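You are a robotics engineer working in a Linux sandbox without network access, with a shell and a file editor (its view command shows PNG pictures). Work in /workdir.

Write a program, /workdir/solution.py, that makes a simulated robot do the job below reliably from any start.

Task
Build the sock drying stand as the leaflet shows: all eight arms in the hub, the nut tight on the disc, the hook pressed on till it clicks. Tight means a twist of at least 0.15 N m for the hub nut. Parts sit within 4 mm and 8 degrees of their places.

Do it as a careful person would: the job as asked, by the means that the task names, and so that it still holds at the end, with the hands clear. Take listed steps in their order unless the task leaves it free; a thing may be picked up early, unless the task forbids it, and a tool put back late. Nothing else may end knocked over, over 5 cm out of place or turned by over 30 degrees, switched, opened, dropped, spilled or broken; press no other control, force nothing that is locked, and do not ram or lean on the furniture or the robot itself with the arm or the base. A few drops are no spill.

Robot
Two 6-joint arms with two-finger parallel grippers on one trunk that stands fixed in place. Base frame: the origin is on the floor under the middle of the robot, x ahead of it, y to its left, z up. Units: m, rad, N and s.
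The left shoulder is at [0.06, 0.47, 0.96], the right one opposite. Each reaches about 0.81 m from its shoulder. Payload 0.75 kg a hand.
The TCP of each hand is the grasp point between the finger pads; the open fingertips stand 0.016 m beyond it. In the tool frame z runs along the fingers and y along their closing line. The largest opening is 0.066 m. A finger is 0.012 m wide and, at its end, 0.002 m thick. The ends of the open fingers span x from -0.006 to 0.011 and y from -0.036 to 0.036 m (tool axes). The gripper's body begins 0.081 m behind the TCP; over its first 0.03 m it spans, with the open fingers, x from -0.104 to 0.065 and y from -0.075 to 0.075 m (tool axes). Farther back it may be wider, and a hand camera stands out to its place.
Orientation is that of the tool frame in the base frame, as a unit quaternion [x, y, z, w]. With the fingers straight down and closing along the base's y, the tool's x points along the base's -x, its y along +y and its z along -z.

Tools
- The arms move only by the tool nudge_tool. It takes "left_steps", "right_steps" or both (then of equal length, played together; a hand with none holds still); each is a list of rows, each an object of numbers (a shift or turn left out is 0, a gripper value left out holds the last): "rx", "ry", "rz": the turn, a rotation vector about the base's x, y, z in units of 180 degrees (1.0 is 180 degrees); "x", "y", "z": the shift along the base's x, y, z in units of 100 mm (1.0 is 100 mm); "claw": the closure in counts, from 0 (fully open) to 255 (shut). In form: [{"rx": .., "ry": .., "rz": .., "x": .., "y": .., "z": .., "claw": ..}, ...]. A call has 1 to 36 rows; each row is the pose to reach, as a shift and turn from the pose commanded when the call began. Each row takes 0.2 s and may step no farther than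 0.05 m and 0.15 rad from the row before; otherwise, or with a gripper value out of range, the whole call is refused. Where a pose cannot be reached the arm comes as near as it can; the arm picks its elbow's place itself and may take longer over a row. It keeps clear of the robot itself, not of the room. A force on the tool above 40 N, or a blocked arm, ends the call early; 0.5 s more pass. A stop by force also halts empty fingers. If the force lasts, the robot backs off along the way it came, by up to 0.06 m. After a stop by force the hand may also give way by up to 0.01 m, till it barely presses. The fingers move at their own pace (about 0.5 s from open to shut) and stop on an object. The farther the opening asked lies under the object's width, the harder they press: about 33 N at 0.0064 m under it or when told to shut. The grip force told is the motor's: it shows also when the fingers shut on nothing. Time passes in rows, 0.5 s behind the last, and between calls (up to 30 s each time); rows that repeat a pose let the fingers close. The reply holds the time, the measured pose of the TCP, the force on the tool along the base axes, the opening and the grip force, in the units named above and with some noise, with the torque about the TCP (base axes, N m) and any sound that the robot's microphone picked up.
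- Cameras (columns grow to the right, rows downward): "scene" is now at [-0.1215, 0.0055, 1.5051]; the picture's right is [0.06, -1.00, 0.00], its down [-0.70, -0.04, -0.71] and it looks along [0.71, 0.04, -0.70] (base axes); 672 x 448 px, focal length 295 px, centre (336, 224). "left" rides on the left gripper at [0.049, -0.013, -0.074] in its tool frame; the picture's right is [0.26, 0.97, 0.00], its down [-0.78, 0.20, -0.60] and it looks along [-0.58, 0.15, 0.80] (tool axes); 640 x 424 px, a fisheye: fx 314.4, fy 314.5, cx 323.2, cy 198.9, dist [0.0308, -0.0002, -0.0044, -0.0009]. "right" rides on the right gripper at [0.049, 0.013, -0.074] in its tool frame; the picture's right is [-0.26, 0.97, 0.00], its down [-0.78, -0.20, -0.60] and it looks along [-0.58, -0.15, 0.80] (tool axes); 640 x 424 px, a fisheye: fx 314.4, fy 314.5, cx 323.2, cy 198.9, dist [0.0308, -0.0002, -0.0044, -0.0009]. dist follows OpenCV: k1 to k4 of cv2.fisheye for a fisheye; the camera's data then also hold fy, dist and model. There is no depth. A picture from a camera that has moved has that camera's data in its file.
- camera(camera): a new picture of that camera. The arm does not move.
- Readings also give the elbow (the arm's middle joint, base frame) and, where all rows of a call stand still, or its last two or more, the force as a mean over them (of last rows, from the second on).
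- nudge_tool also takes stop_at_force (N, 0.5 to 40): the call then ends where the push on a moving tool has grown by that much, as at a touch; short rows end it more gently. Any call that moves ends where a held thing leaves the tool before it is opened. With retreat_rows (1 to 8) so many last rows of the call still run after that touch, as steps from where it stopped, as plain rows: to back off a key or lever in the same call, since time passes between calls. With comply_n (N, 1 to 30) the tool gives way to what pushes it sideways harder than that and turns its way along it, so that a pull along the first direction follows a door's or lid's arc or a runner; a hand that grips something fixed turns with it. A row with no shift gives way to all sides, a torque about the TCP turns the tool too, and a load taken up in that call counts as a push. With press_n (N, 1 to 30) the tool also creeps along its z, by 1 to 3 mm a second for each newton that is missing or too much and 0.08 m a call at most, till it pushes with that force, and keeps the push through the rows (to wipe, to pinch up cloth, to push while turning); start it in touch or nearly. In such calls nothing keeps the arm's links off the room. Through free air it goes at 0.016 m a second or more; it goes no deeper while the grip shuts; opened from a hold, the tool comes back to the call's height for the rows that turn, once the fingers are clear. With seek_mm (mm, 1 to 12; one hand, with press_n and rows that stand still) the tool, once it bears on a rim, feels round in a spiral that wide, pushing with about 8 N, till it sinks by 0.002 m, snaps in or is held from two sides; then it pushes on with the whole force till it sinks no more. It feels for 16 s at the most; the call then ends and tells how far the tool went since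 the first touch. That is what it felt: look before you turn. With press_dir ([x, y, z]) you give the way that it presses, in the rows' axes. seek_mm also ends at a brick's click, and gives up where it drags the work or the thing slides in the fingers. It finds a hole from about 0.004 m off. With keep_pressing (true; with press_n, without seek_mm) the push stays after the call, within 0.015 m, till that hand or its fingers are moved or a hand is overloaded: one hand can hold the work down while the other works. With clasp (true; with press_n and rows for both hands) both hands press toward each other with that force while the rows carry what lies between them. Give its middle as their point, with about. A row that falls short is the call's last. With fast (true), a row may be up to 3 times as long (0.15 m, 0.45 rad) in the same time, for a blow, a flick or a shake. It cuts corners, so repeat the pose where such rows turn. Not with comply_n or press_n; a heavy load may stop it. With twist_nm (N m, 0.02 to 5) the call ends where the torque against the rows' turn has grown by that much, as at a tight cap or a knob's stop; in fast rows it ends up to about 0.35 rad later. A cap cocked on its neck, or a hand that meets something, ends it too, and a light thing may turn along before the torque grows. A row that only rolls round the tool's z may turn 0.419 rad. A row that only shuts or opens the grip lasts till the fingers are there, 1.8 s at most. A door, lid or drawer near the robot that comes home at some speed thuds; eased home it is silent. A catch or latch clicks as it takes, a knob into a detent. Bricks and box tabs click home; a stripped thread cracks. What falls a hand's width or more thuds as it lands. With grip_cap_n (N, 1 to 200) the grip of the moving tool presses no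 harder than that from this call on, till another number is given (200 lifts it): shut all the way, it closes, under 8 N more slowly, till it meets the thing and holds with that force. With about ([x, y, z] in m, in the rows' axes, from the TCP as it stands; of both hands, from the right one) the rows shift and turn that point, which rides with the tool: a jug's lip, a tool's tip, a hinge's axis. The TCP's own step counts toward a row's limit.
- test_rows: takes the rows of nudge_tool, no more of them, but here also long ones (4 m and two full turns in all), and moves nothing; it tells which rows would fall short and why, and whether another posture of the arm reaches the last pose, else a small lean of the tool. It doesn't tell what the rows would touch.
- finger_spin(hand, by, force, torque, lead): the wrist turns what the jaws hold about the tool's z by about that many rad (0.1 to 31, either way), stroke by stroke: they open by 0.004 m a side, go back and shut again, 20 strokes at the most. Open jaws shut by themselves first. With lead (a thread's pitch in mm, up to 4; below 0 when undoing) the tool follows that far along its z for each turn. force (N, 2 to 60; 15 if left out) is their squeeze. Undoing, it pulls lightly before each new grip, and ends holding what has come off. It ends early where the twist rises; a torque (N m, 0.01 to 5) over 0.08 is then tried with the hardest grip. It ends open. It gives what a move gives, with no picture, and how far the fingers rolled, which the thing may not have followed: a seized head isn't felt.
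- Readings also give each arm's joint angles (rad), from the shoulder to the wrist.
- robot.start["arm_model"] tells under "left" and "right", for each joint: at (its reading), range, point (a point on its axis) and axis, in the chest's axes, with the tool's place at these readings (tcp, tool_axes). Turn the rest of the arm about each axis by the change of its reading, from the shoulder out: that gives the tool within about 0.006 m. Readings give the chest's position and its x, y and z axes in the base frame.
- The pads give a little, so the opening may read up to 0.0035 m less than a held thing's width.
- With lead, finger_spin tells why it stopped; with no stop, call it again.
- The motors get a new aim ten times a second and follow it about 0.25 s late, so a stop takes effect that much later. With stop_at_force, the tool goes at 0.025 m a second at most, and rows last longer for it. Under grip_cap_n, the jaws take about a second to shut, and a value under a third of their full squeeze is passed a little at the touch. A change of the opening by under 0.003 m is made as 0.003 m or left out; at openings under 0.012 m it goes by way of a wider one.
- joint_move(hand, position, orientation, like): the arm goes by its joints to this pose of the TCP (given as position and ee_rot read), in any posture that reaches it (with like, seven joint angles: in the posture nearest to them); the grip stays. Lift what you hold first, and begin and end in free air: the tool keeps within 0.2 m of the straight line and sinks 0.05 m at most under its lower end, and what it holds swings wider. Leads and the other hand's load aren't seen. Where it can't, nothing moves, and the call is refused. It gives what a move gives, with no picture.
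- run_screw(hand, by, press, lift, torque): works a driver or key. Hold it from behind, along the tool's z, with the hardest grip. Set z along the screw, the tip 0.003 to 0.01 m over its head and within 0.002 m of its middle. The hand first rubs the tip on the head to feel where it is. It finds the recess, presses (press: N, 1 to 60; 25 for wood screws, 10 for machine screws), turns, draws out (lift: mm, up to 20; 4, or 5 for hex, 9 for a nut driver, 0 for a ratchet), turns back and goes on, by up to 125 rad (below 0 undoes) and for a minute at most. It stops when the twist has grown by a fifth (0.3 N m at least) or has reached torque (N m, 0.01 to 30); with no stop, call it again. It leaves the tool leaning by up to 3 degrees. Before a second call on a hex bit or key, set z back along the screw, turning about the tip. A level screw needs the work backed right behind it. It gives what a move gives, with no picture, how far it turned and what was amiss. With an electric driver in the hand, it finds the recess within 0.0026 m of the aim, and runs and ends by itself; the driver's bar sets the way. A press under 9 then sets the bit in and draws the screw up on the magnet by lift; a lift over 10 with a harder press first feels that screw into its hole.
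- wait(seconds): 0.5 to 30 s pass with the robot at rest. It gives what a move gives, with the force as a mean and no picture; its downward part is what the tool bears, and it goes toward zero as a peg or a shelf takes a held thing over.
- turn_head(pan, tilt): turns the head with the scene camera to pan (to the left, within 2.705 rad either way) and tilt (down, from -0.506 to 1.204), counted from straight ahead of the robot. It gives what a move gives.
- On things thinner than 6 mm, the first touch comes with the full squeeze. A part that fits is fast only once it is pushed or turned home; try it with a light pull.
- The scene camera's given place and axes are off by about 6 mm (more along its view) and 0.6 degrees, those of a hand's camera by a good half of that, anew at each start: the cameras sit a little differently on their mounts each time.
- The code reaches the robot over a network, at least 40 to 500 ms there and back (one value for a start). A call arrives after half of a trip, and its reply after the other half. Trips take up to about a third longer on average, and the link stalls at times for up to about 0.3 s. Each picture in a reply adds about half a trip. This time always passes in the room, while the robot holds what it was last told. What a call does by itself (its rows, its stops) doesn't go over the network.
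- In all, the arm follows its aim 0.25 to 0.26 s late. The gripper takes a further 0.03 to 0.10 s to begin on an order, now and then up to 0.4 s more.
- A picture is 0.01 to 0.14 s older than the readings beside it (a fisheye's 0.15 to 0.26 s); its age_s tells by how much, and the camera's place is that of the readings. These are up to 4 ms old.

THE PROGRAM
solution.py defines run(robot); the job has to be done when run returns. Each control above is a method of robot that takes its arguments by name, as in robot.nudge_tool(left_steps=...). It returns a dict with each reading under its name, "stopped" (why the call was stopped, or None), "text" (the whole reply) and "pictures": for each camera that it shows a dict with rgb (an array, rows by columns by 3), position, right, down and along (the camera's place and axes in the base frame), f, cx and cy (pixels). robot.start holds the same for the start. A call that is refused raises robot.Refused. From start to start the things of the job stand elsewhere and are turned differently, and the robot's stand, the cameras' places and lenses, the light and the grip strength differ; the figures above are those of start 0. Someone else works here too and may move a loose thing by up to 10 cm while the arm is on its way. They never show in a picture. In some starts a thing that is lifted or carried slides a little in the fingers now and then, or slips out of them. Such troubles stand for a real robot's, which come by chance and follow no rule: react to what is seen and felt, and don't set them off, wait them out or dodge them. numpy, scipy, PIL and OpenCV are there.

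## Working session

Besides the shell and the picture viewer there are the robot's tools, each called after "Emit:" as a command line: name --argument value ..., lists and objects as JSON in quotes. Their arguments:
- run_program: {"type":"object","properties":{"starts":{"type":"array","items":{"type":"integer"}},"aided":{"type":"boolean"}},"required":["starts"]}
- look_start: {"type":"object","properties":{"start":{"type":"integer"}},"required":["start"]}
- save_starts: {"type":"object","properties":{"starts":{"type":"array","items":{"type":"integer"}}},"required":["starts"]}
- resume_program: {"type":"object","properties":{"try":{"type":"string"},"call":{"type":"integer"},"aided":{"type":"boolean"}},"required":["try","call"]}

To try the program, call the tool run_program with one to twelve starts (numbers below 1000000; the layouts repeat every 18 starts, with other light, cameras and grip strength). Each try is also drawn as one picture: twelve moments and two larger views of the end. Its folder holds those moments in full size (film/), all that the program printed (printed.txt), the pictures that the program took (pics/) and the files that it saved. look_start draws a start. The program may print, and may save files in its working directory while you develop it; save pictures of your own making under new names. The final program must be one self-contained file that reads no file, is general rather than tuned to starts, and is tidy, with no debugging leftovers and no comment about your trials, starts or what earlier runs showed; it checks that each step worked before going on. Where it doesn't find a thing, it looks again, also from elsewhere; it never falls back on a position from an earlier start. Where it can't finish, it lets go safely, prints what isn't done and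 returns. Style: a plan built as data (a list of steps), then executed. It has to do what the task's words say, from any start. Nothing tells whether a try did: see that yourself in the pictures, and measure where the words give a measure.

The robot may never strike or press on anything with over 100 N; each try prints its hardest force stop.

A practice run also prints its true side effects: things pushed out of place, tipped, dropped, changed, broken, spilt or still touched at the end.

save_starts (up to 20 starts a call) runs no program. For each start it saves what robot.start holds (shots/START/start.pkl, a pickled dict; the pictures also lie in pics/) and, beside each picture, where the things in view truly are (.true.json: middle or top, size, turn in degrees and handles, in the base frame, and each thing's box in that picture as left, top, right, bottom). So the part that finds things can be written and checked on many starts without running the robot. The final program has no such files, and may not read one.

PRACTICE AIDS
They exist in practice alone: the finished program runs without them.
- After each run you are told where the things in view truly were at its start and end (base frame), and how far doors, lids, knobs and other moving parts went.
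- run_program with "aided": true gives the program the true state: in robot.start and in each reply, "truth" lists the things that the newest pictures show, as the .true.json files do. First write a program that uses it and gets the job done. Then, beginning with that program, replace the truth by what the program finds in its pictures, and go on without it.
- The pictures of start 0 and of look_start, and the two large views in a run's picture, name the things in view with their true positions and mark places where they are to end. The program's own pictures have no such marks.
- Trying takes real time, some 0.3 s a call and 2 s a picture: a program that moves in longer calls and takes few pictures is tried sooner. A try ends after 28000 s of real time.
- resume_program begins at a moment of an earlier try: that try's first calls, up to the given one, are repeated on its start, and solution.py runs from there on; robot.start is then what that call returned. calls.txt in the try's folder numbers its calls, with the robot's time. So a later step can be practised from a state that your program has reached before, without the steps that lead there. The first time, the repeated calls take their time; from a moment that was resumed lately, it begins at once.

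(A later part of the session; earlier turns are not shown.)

```bash
cd /workdir && cat src/50_robot.py src/55_bench.py src/60_moves.py
```

```text
# ---------------------------------------------------------------- the robot

OPEN = 0.066
STIFFNESS = np.array([50.0, 130, 130, 20, 40, 13])
FRICTION = np.array([0.2, 1.25, 1.1, 0.04, 0.08, 0.07])
DEAD_BAND = FRICTION / STIFFNESS


class Arm:
    """One arm. Joint angles and tool poses are the true ones, as far as the calibration knows them."""

    def __init__(self, rig, side):
        self.rig, self.side = rig, side
        start = rig.readings
        model = start["arm_model"][side]
        self.sign = np.array([1 if axis == "y" else np.sign(model["axis"][0][2]) for axis, _ in CHAIN])
        self.limits = np.delete(model["range"], 2, 0) + [0.04, -0.04]
        self.limits[2, 0], self.limits[4, 0] = 0.38, 0.25
        self.shoulder_read = pose(np.round(np.add(start["chest position"], model["point"][1]), 2))
        self.mount_read = inverse(self.tool_read()) @ View(side, start["pictures"][side]).read
        self.aim = self.offset = np.zeros(6)
        self.calibrate(np.zeros(18))
        self.way, self.trim = np.zeros(6), np.zeros(6)
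        self.in_step = False
        self.held = self.hold = None

    def calibrate(self, errors):
        self.aim, self.offset = self.aim + errors[:6] - self.offset, errors[:6]
        self.mount = nudged(self.mount_read, errors[6:12])
        self.shoulder = nudged(self.shoulder_read, errors[12:])

    def reading(self, name):
        return np.array(self.rig.readings[f"{self.side}_{name}"], float)

    def tool_read(self):
        return pose(self.reading("position"), Rotation.from_quat(self.reading("ee_rot")).as_matrix())

    def joints(self):
        """The joint angles, made finer by the reading of the tool's position."""
        q = np.delete(self.reading("joint angles"), 2) * self.sign
        where = forward(self.shoulder_read, q)[0][:3, 3]
        J = jacobian(self.shoulder_read, q, where)[:3]
        return q + J.T @ np.linalg.solve(J @ J.T + 0.02 * np.eye(3), self.reading("position") - where) + self.offset

    def tool(self, q=None):
        return forward(self.shoulder, self.joints() if q is None else q)[0]

    def opening(self):
        return float(self.reading("gripper_width"))

    def solve(self, T):
        """Joint angles for a tool pose, or None where it is out of reach or near a singular posture."""
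        q = backward(self.shoulder, T)
        return q if self.margin(q) >= 0 else None

    def margin(self, q):
        """How far the nearest joint is from its limit."""
        return np.minimum(q - self.offset - self.limits[:, 0], self.limits[:, 1] - q + self.offset).min(-1)

    def strain(self, T):
        """How awkward tool poses are for the arm: about 0 if easy, 1 near a limit, infinite beyond."""
        margin = self.margin(backward(self.shoulder, T))
        return np.where(margin > 0.04, np.exp((0.1 - margin) / 0.12), np.inf)

    def sag(self, q):
        """How far each joint comes to rest from its aim under the arm's own weight."""
        T, points, _ = forward(self.shoulder, q)
        weights = ((points[4], 1.6, 3), (apply(T, [0, 0, -0.1]), 2.9, 5))
        torque = sum(-weight * jacobian(self.shoulder, q, point)[2] * (np.arange(6) < bearers)
                     for point, weight, bearers in weights)
        return torque / STIFFNESS

    def bodies(self, q=None, opening=None):
        """The fingers, the palm, the forearm and the upper arm."""
        q = self.joints() if q is None else q
        T, points, _ = forward(self.shoulder, q)
        upper = self.shoulder @ turn("z", q[0]) @ turn("y", q[1])
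        forearm = pose(points[4], (upper @ turn("y", q[2]))[:3, :3])
        hand = hand_bodies(T, self.opening() if opening is None else opening)
        return hand + [(FOREARM_LINK, forearm), (UPPER_LINK, upper)]

    def jump(self, q):
        """Sets the aim anew by a move of the robot's own, in free air."""
        aim = q - self.sag(q)
        T = forward(self.shoulder_read, aim - self.offset)[0]
        self.rig.call("joint_move", hand=self.side, position=T[:3, 3].tolist(),
                      orientation=Rotation.from_matrix(T[:3, :3]).as_quat().tolist(),
                      like=np.insert((aim - self.offset) * self.sign, 2, 0).tolist())
        self.aim, self.in_step = aim, True

    def play(self, aims, speed=0.2, opening=None, **options):
        """Moves the aim through these joint angles. Returns the last reply."""
        path = [self.aim]
        for aim in aims:
            start = path[-1]
            for count in itertools.count(int(np.abs(aim - start).max() / 0.2) + 1):
                piece = np.linspace(start, aim, count + 1)
                tools = [self.tool(q) for q in piece]
                steps = np.array([between(a, b) for a, b in zip(tools, tools[1:])]).reshape(-1, 2, 3)
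                if np.all(np.linalg.norm(steps, axis=2) <= [0.2 * speed, 0.145]):
                    break
            path.extend(piece[1:])
        for first in range(1, len(path), 36):
            begin = forward(self.shoulder_read, self.aim - self.offset)[0]
            steps = [between(begin, forward(self.shoulder_read, q - self.offset)[0]) for q in path[first:first + 36]]
            rows = [dict(zip(("x", "y", "z", "rx", "ry", "rz"), np.r_[s[:3] * 10, s[3:] / np.pi].tolist()))
                    for s in steps]
            if opening is not None:
                rows[0]["claw"] = round(255 * (1 - min(opening, OPEN) / OPEN))
            reply = self.rig.call("nudge_tool", **{self.side + "_steps": rows}, **options)
            self.aim = path[first + len(rows) - 1]
            if reply["stopped"] or any(words in reply["text"] for words in ("out of reach", "would meet")):
                self.lose_step()
                raise Stopped(reply["stopped"] or f"the {self.side} arm fell short")
        return reply

    def lose_step(self):
        """After a stop the robot aims at where it stood, which is known only roughly."""
        self.aim, self.in_step = self.joints(), False

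    def aims(self, path, force=None):
        """The aims that draw the joints along this path against friction and weight, and add a force at the tool."""
        aims, last = [], self.joints()
        for q in path:
            moves = np.abs(q - last) > 0.0012
            self.way, last = np.where(moves, np.sign(q - last), self.way), np.where(moves, q, last)
            aims.append(q - self.sag(q) + self.way * DEAD_BAND + self.trim)
            if force is not None:
                aims[-1] += force @ jacobian(self.shoulder, q, self.tool(q)[:3, 3])[:3] / STIFFNESS
        return aims

    def straight(self, start, end):
        """Joint angles along the straight line between two tool poses; None if a part is out of reach."""
        step = between(start, end)
        count = int(max(np.linalg.norm(step[:3]) / 0.02, np.linalg.norm(step[3:]) / 0.12)) + 1
        path = [self.solve(nudged(start, step * (k + 1) / count)) for k in range(count)]
        return None if any(q is None for q in path) else path

    def glide(self, T, speed=0.12, force=None, **options):
        path = self.straight(self.tool(), T)
        if path is None:
            raise Failure(f"the {self.side} arm cannot reach there")
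        return self.play(self.aims(path, force), speed, **options)

    def settle(self, T, slack, point=(0, 0, 0), tries=6):
        """In free air, brings a point of the tool within slack (sideways, in height, in turn) of its place at T."""
        scale = 1 / np.repeat(slack, [2, 1, 3])
        for attempt in range(tries + 1):
            q = self.joints()
            here = self.tool(q) @ pose(point)
            miss = scale * between(here, T @ pose(point))
            self.trim = np.clip(self.aim - (q - self.sag(q) + self.way * DEAD_BAND), -0.025, 0.025)
            dbg('      settle', fmt(miss / scale * 1e3), '| trim', fmt(self.trim * 1e3, '%.0f'))
            if max(np.linalg.norm(miss[:2]), abs(miss[2]), np.linalg.norm(miss[3:])) < 1:
                return True
            if attempt < tries:
                J = scale[:, None] * jacobian(self.shoulder, q, here[:3, 3])
                self.play(self.aims([q + self.surest_move(J, miss)]))
        return False

    def surest_move(self, J, miss):
        """The joint move with the least expected miss. A joint that turns back lands less surely."""
        options = []
        for used in itertools.product((0, 1), repeat=3):
            free = J * (used + (1, 1, 1))
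            move = np.linalg.solve(free.T @ free + 10 * np.eye(6), free.T @ miss)
            scatter = np.where(move * self.way < 0, 0.35 * DEAD_BAND, 0.0005) * (move != 0)
            options.append((np.sum((J @ move - miss) ** 2) + np.sum((J * scatter) ** 2), move))
        return min(options, key=lambda option: option[0])[1]

    def wiggle(self, point, reach, twist=0.0, rows=12):
        """Rubs a point of the tool to and fro over a level patch, mostly from the wrist, and keeps up any push."""
        q = self.joints()
        where = apply(self.tool(q), point)
        outward = unit((where - self.shoulder[:3, 3]) * [1, 1, 0])
        scale = 1 / np.array([0.2 * MM] * 3 + [0.05, 0.05, 0.005])
        J = scale[:, None] * jacobian(self.shoulder, q, where)
        solver = np.linalg.solve(J.T @ J + np.diag(np.array([0.03, 0.003, 0.003, 0.02, 0.05, 0.05]) ** -2), J.T * scale)
        beat = np.arange(rows)
        stroke, sweep = (-1.0) ** beat, np.sin(2 * np.pi * (beat + 1) / (rows + 1))
        steps = np.c_[reach * (np.outer(stroke, outward) + 2 * np.outer(sweep, np.cross(UP, outward))),
                      np.outer(twist * np.sin(beat * np.pi / 2), UP)]
        moves = steps @ solver.T
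        share = np.tanh(np.abs(moves).max(0) / 0.003) ** 2
        centre = self.aim - share * self.way * DEAD_BAND
        self.way = self.way * (1 - share)
        self.play(list(centre + moves + share * np.tanh(moves / 0.001) * DEAD_BAND) + [centre])

    def relax(self, opening=None):
        """Takes all strain out of the arm where it stands."""
        self.way = np.zeros(6)
        self.play(self.aims([self.joints()]), opening=opening)

    def grip(self, opening, **options):
        self.play([self.aim], opening=opening, **options)


class Rig:
    """The robot: its latest readings, its two arms and its cameras."""

    def __init__(self, robot):
        self.robot, self.readings = robot, robot.start
        self.arms = {side: Arm(self, side) for side in ("left", "right")}
        self.head_mount = np.eye(4)

    def call(self, name, **arguments):
        try:
            reply = getattr(self.robot, name)(**arguments)
        except self.robot.Refused as refusal:
            raise Failure(f"{name} was refused: {refusal}") from refusal
        if "left_position" in reply:
            self.readings = reply
        return reply

    def camera_pose(self, view):
        if view.camera == "scene":
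            return view.read @ self.head_mount
        arm = self.arms[view.camera]
        return arm.tool(view.joints + arm.offset) @ arm.mount

    def look(self, camera):
        view = View(camera, self.call("camera", camera=camera)["pictures"][camera])
        for arm in self.arms.values():
            q = arm.joints()
            if arm.side == camera:
                exact = backward(arm.shoulder_read, view.read @ inverse(arm.mount_read))
                if np.abs(exact + arm.offset - q).max() < 0.05:
                    q = exact + arm.offset
                view.joints, view.tool = q - arm.offset, arm.tool(q)
                view.screens += [(shape, T, 0.8 * MM) for shape, T in hand_bodies(view.tool, arm.opening() + 3.6 * MM)[:2]]
            else:
                view.screens += [(shape, T, 2 * MM) for shape, T in arm.bodies(q, arm.opening() + 4 * MM)]
        view.pose = self.camera_pose(view)
        return view

    def calibrate(self, views):
        """Finds the joints' offsets and how the arms and cameras sit, from pictures of a room at rest."""
        def camera_poses(errors):
            self.head_mount = nudged(np.eye(4), errors[:6])
            for arm, own in zip(self.arms.values(), errors[6:].reshape(2, -1)):
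                arm.calibrate(own)
            return [self.camera_pose(view) for view in views]

        spread = np.repeat([8 * MM, 0.01] + [0.02, 0.04, 3 * MM, 0.006, 2 * MM, 0.005] * 2, 3)
        errors, agreeing = bundle_adjust(feature_tracks(views), camera_poses, spread)
        for view, T in zip(views, camera_poses(errors)):
            moved = T @ inverse(view.pose)
            view.screens = [(shape, moved @ U, margin) for shape, U, margin in view.screens]
            view.pose = T
        return agreeing


# ---------------------------------------------------------------- what stands where

FOUND = 0.3


@dataclasses.dataclass(eq=False)
class Thing:
    kind: Kind
    pose: np.ndarray = None
    last_seen: np.ndarray = None
    fitted: bool = False

    @property
    def middle(self):
        return apply(self.pose, self.kind.shape.ball[0])

    def lose(self):
        self.last_seen, self.pose, self.fitted = self.middle, None, False


class Bench:
    """The table, the things on it, and the robot's own fixed parts."""

    def __init__(self, rig):
        self.rig = rig
        kinds = [FOOT, RACK, BOARD, LEAFLET, POLE, HUB, DISC, NUT, HOOK] + [PEG_ARM] * 8
        self.things = [Thing(kind) for kind in kinds]
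        self.height = self.rim = self.table_edge = None
        shoulders = [arm.shoulder_read for arm in rig.arms.values()]
        self.fixed = [(block(-400, 118, -590, 590, -200, -125), np.mean(shoulders, 0))]
        self.fixed += [(drum(88, -125, -35) + drum(60, -35, 35), T) for T in shoulders]

    def the(self, kind):
        return next(thing for thing in self.things if thing.kind is kind)

    def bodies(self, *but):
        """The things whose places are known, other than these and those in the hands."""
        but += tuple(arm.held for arm in self.rig.arms.values())
        return [(thing.kind.shape, thing.pose) for thing in self.things if thing.pose is not None and thing not in but]

    def screens(self, but=None):
        held = [body for arm in self.rig.arms.values() if arm.held is not but for body in self.load(arm)]
        return [(shape, T, 0.3 * MM) for shape, T in self.bodies(but) + held]

    def load(self, arm, q=None):
        return [(arm.held.kind.shape, arm.tool(q) @ arm.hold)] if arm.held else []

    def room(self, bodies, others, enough=0.03):
        """The least gap from the bodies to the others, the table and the robot's fixed parts."""
        lowest = min(apply(T, shape.corners)[:, 2].min() for shape, T in bodies)
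        return clearance(bodies, others + self.fixed, min(enough, lowest - self.height))

    def inset(self, point):
        """How far inside the table's rim a point is."""
        return -np.max(self.rim @ np.r_[point[:2], 1])

    def refit(self, thing, views, spread, frame=None, at=None):
        """Corrects a thing's pose from new views. Tells whether they show it there."""
        screens = self.screens(thing)
        found = fit(thing.kind.shape, thing.pose if at is None else at, spread, views, screens, frame)
        dbg('   refit', thing.kind.name, 'm %.2f s %.0f' % (found.merit, found.support), fmt(1e3 * between(thing.pose if at is None else at, found.pose)), note(views, thing.kind, found))
        if found.merit < FOUND or (teal_share(thing.kind, found.pose, views, screens) > 0.4) != thing.kind.teal:
            return None
        thing.pose = found.pose
        return found

    def find(self, thing, relief, heights=None, kind=None):
        """Seeks a thing in its holder, if it has one, and then wherever it may rest."""
        for T in self.holders(thing):
            views = best_views(relief.views, apply(T, thing.kind.shape.ball[0]))
            if self.refit(thing, views, [1.5 * MM] * 3 + [0.02] * 3, at=T):
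                break
        else:
            kind = kind or thing.kind
            heights = [self.height, self.height + 8 * MM] if heights is None else heights
            found = search(kind, relief, heights, self.bodies(thing))
            dbg('   search', kind.name, 'm %.2f s %.0f' % (found.merit, found.support), found.pose is not None and fmt(found.pose[:3, 3] * 1e3))
            thing.pose = found.pose if found.merit > FOUND + 0.06 else None
        if thing.pose is not None:
            relief.explain(thing.kind.shape, thing.pose)
        return thing.pose is not None

    def find_near(self, thing, views, spot):
        relief = Relief(best_views(views, spot, 6) or views, spot[:2] + np.array([[-0.2], [0.2]]))
        for shape, T in self.bodies(thing) + [(self.table_edge, np.eye(4))]:
            relief.explain(shape, T)
        return self.find(thing, relief)

    def holders(self, thing):
        """The free places of the cup or the rack that are made for this thing."""
        holder, places = {POLE: (BOARD, [CUP]), PEG_ARM: (RACK, RACK_SLOTS)}.get(thing.kind, (BOARD, []))
        if self.the(holder).pose is None:
            return []
        taken = [T[:3, 3] for shape, T in self.bodies(thing) if shape is thing.kind.shape]
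        places = [self.the(holder).pose @ place for place in places]
        return [T for T in places if all(np.linalg.norm(T[:3, 3] - other) > 0.015 for other in taken)]

    def survey(self, views):
        """Finds the table's height and rim, and as many of the things as the views show."""
        relief, foot = Relief(views), self.the(FOOT)
        shoulder_height = self.fixed[0][1][2, 3]
        if not self.find(foot, relief, shoulder_height - np.arange(0.15, 0.29, LAYER)):
            raise Failure("the foot is not to be seen")
        self.height = foot.pose[2, 3]
        rim = relief.table_top(self.height, foot.middle)
        self.rim, self.table_edge = ConvexHull(rim).equations, loop(np.insert(rim, 2, self.height, 1) / MM)
        relief.explain(self.table_edge, np.eye(4))
        full_rack = Kind("full rack", RACK.shape + joined(PEG_ARM.shape.at(slot) for slot in RACK_SLOTS), 1)
        for kind, looks in ((RACK, full_rack), (BOARD, BOARD), (LEAFLET, LEAFLET)):
            self.find(self.the(kind), relief, [self.height], looks)
        self.height = np.median([T[2, 3] for _, T in self.bodies(self.the(LEAFLET))])
        for thing in self.things[4:]:
            self.find(thing, relief)


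# ---------------------------------------------------------------- getting about

DOWN = np.diag([-1.0, 1, -1, 1])


def attitude(azimuth, lean=0.0, roll=0.0):
    """The tool's axes with the fingers down, then leant so that they point toward the azimuth."""
    return turn("z", azimuth) @ turn("y", -lean) @ DOWN @ turn("z", roll)


def beside_shoulder(arm, ahead, inward, up, azimuth, lean, roll):
    """A tool pose from the shoulder, mirrored for the right arm (m and degrees)."""
    side = np.sign(arm.shoulder_read[1, 3])
    return arm.shoulder_read @ shift(ahead, -side * inward, up) @ attitude(*DEG * np.r_[side * azimuth, lean, side * roll])


PARKED = (0.21, -0.12, 0.14, 30, 0, 0)
GLANCES = [(0.30, -0.04, 0.11, -25, 22, 0), (0.40, 0.03, 0.04, -60, 30, 0), (0.34, -0.03, 0.04, -120, 30, -60),
           (0.19, 0.42, 0.04, -90, 20, -100), (0.24, 0.22, 0.04, -40, 35, -80), (0.36, 0.37, 0.06, -40, 35, -25),
           (0.30, 0.35, 0.03, 0, -15, 0), (0.39, 0.17, 0.03, -30, -15, 0), (0.16, 0.29, 0.16, -10, 20, -10),
           (0.45, 0.08, 0.07, -10, 5, 10), (0.38, 0.17, 0.12, -10, 25, 30), (0.34, 0.25, 0.09, -30, 10, 60),
           (0.42, 0.11, 0.04, 0, 35, 95), (0.28, 0.22, 0.04, 80, 30, 110)]


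class Mover:
    """Moves the arms about the bench without touching anything, and looks for things."""

    def __init__(self, robot):
        self.rig = Rig(robot)
        self.arms = list(self.rig.arms.values())
        self.bench = Bench(self.rig)

    def other(self, arm):
        return self.arms[1 - self.arms.index(arm)]

    def get_bearings(self):
        """Looks at the room from many sides, well above the table, to calibrate the robot and find the things."""
        def go(arm, place):
            arm.play(arm.aims([arm.solve(beside_shoulder(arm, *place))] * 2), 0.24)

        for arm in self.arms:
            q = arm.joints()
            arm.jump(np.r_[q[0], q[1] - 0.2, q[2:] + [0.1, 0, 0.1, 0]])
            go(arm, PARKED)
        views = []
        for pan, tilt in ((0.35, 0.75), (-0.35, 0.75), (0, 0.85)):
            self.rig.call("turn_head", pan=pan, tilt=tilt)
            views.append(self.rig.look("scene"))
        for arm in self.arms:
            for place in GLANCES:
                go(arm, place)
                views.append(self.rig.look(arm.side))
            go(arm, PARKED)
        agreeing = self.rig.calibrate(views)
        dbg('agree', agreeing, *[fmt(np.r_[a.offset, between(a.mount_read, a.mount), between(a.shoulder_read, a.shoulder)] * 1e3, '%.0f') + ';' for a in self.arms])
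        if np.median(agreeing) < 30:
            raise Failure("the pictures do not agree with each other")
        self.bench.survey(views)

    def room(self, arm, q, opening, others, enough=0.03):
        """How clear the arm and its load are at these joint angles."""
        *hand, forearm, upper = arm.bodies(q, opening)
        hand += self.bench.load(arm, q)
        return self.bench.room(hand + [forearm], others, clearance(hand, [upper], enough))

    def travel(self, arm, T, opening=None):
        """Brings the tool to a pose by a clear way: straight through the joints, or over what is between."""
        start, goal = arm.joints(), arm.solve(T)
        if goal is None:
            raise Failure(f"the {arm.side} arm cannot reach there")
        width = max(arm.opening(), opening or 0)
        others = self.bench.bodies() + self.other(arm).bodies() + self.bench.load(self.other(arm))
        ends = [(q, self.room(arm, q, width, others)) for q in (start, goal)]
        lever = np.array([0.55, 0.55, 0.45, 0.25, 0.25, 0.13])

        def clear(a, b):
            for q in np.linspace(a, b, int(np.linalg.norm((b - a) * lever) / 0.025) + 2)[1:]:
                need = min([0.028] + [gap - MM + 0.15 * np.linalg.norm((q - end) * lever) for end, gap in ends])
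                if self.room(arm, q, width, others) < need:
                    return False
            return True

        stops = np.array([start, goal] + self.retreats(arm, start) + self.retreats(arm, goal))
        lengths = np.linalg.norm((stops[:, None] - stops) * lever, axis=2) + 0.02
        is_clear = functools.cache(lambda a, b: clear(stops[a], stops[b]))
        while True:
            toward = shortest_path(lengths, indices=1, return_predecessors=True)[1]
            if toward[0] < 0:
                raise Failure(f"the {arm.side} arm has no clear way")
            route = [0]
            while route[-1] != 1:
                route.append(toward[route[-1]])
            blocked = next((leg for leg in itertools.pairwise(route) if not is_clear(*leg)), None)
            if blocked is None:
                break
            lengths[blocked] = lengths[blocked[::-1]] = np.inf
        dbg('   travel', arm.side, route, fmt(goal, '%.2f'), 'room', fmt([e[1] * 1e3 for e in ends], '%.0f'))
        arm.trim = np.zeros(6)
        arm.play(arm.aims(stops[route[1:]]), 0.16 if arm.held else 0.22, opening)

    @staticmethod
    def retreats(arm, q):
        """Postures with the wrist higher or nearer than at q, and the hand turned the same way if it can be."""
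        wrist = forward(np.eye(4), q)[1][4]
        postures = []
        for rise, share in ((0.05, 1), (0.1, 0.95), (0.17, 0.85), (0.26, 0.7), (0.34, 0.55), (0.05, 0.7), (0.16, 0.55)):
            radius = max(share * np.linalg.norm(wrist[:2]), 0.2)
            raised = backward(np.eye(4), shift(radius, 0, wrist[2] + rise + HAND))
            posture = np.r_[q[0], raised[1:3], q[3], q[4] + np.cos(q[3]) * np.sum(q[1:3] - raised[1:3]), q[5]]
            if np.isfinite(posture).all():
                postures.append(np.clip(posture, *(arm.limits.T + arm.offset + [[0.03], [-0.03]])))
        return postures

    def park(self, arm):
        T = beside_shoulder(arm, *PARKED)
        if np.linalg.norm(between(arm.tool(), T)) > 0.1:
            self.travel(arm, T, None if arm.held else OPEN)
        if not arm.in_step:
            arm.jump(arm.solve(T))

    def viewpoints(self, arm, point, elevations, distances, keep_from=(), also=()):
        """Tool poses, with their costs and the best first, from which the hand's camera sees the point."""
        sight = unit([-0.25, -6 * arm.mount[1, 3], 1])
        sideways = unit(np.cross(sight, [1, 0, 0]))
        eye_to_tool = inverse(pose(arm.mount[:3, 3], np.c_[np.cross(sideways, sight), sideways, sight]))
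        ways = list(itertools.product(range(0, 360, 15), enumerate(elevations), enumerate(distances), range(0, 360, 60)))
        poses = np.array([pose(point) @ attitude(azimuth * DEG, (90 - elevation) * DEG, roll * DEG) @ shift(z=-distance)
                          for azimuth, (_, elevation), (_, distance), roll in ways]) @ eye_to_tool
        joints = backward(arm.shoulder, poses)
        costs = (arm.strain(poses) + [0.4 * way[1][0] + 0.3 * way[2][0] for way in ways]
                 + 0.25 * np.nan_to_num(np.abs(joints - arm.joints()).max(1)))
        busy = self.other(arm).bodies() + list(keep_from)
        others = self.bench.bodies() + busy + self.bench.load(self.other(arm))
        screens = [(shape, T, 0) for shape, T in others]
        for k in np.argsort(costs)[:np.isfinite(costs).sum()]:
            eye = apply(poses[k], arm.mount[:3, 3])
            near = np.array([point, *also]) + 0.045 * unit(eye - point)
            if not hidden(near, eye, screens, 3 * MM).any() and self.room(arm, joints[k], OPEN, others) > 0.025:
                yield costs[k], poses[k]

    def watch(self, arm, point, elevations=(60, 45, 75, 30), distances=(0.17, 0.22, 0.3), **wishes):
        """Points an empty hand's camera at the point. Tells whether it could."""
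        for _, T in itertools.islice(self.viewpoints(arm, point, elevations, distances, **wishes), 0, 12, 4):
            try:
                self.travel(arm, T, OPEN)
                return True
            except Failure as failure:
                print(f"Looking from elsewhere, as {failure}.")
        return False

    def nearer_arm(self, point):
        return min(self.arms, key=lambda arm: np.linalg.norm(point - arm.shoulder[:3, 3]) + bool(arm.held))

    def inspect(self, thing, spread, arm=None, point=None):
        """Takes a close look at a thing. Tells whether it is about where it should be."""
        point = thing.middle if point is None else point
        arm = arm or self.nearer_arm(point)
        self.park(self.other(arm))
        return self.watch(arm, point) and self.bench.refit(thing, [self.rig.look(arm.side)], spread)

    def seek(self, thing):
        """Looks for a thing whose place is not known: first where it was last seen, then all over the table."""
        height, views = self.bench.height, []
        spots = [np.array([x, y, height]) for x in (0.34, 0.56) for y in (-0.42, -0.16, 0.1, 0.36)]
        if thing.last_seen is not None:
            spots.sort(key=lambda spot: np.linalg.norm(spot - thing.last_seen))
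            spots.insert(0, np.r_[thing.last_seen[:2], height])
        for spot in spots:
            arm = self.nearer_arm(spot)
            self.park(self.other(arm))
            eyes = []
            for _, T in self.viewpoints(arm, spot, (62, 50, 75), (0.3, 0.36)):
                eye = apply(T, arm.mount[:3, 3])
                if all(np.linalg.norm(eye - other) > 0.15 for other in eyes):
                    eyes.append(eye)
                    self.travel(arm, T, OPEN)
                    views.append(self.rig.look(arm.side))
                if len(eyes) == 3:
                    break
            if eyes and self.bench.find_near(thing, views, spot):
                return
        raise Failure(f"the {thing.kind.name} is nowhere to be seen")
```

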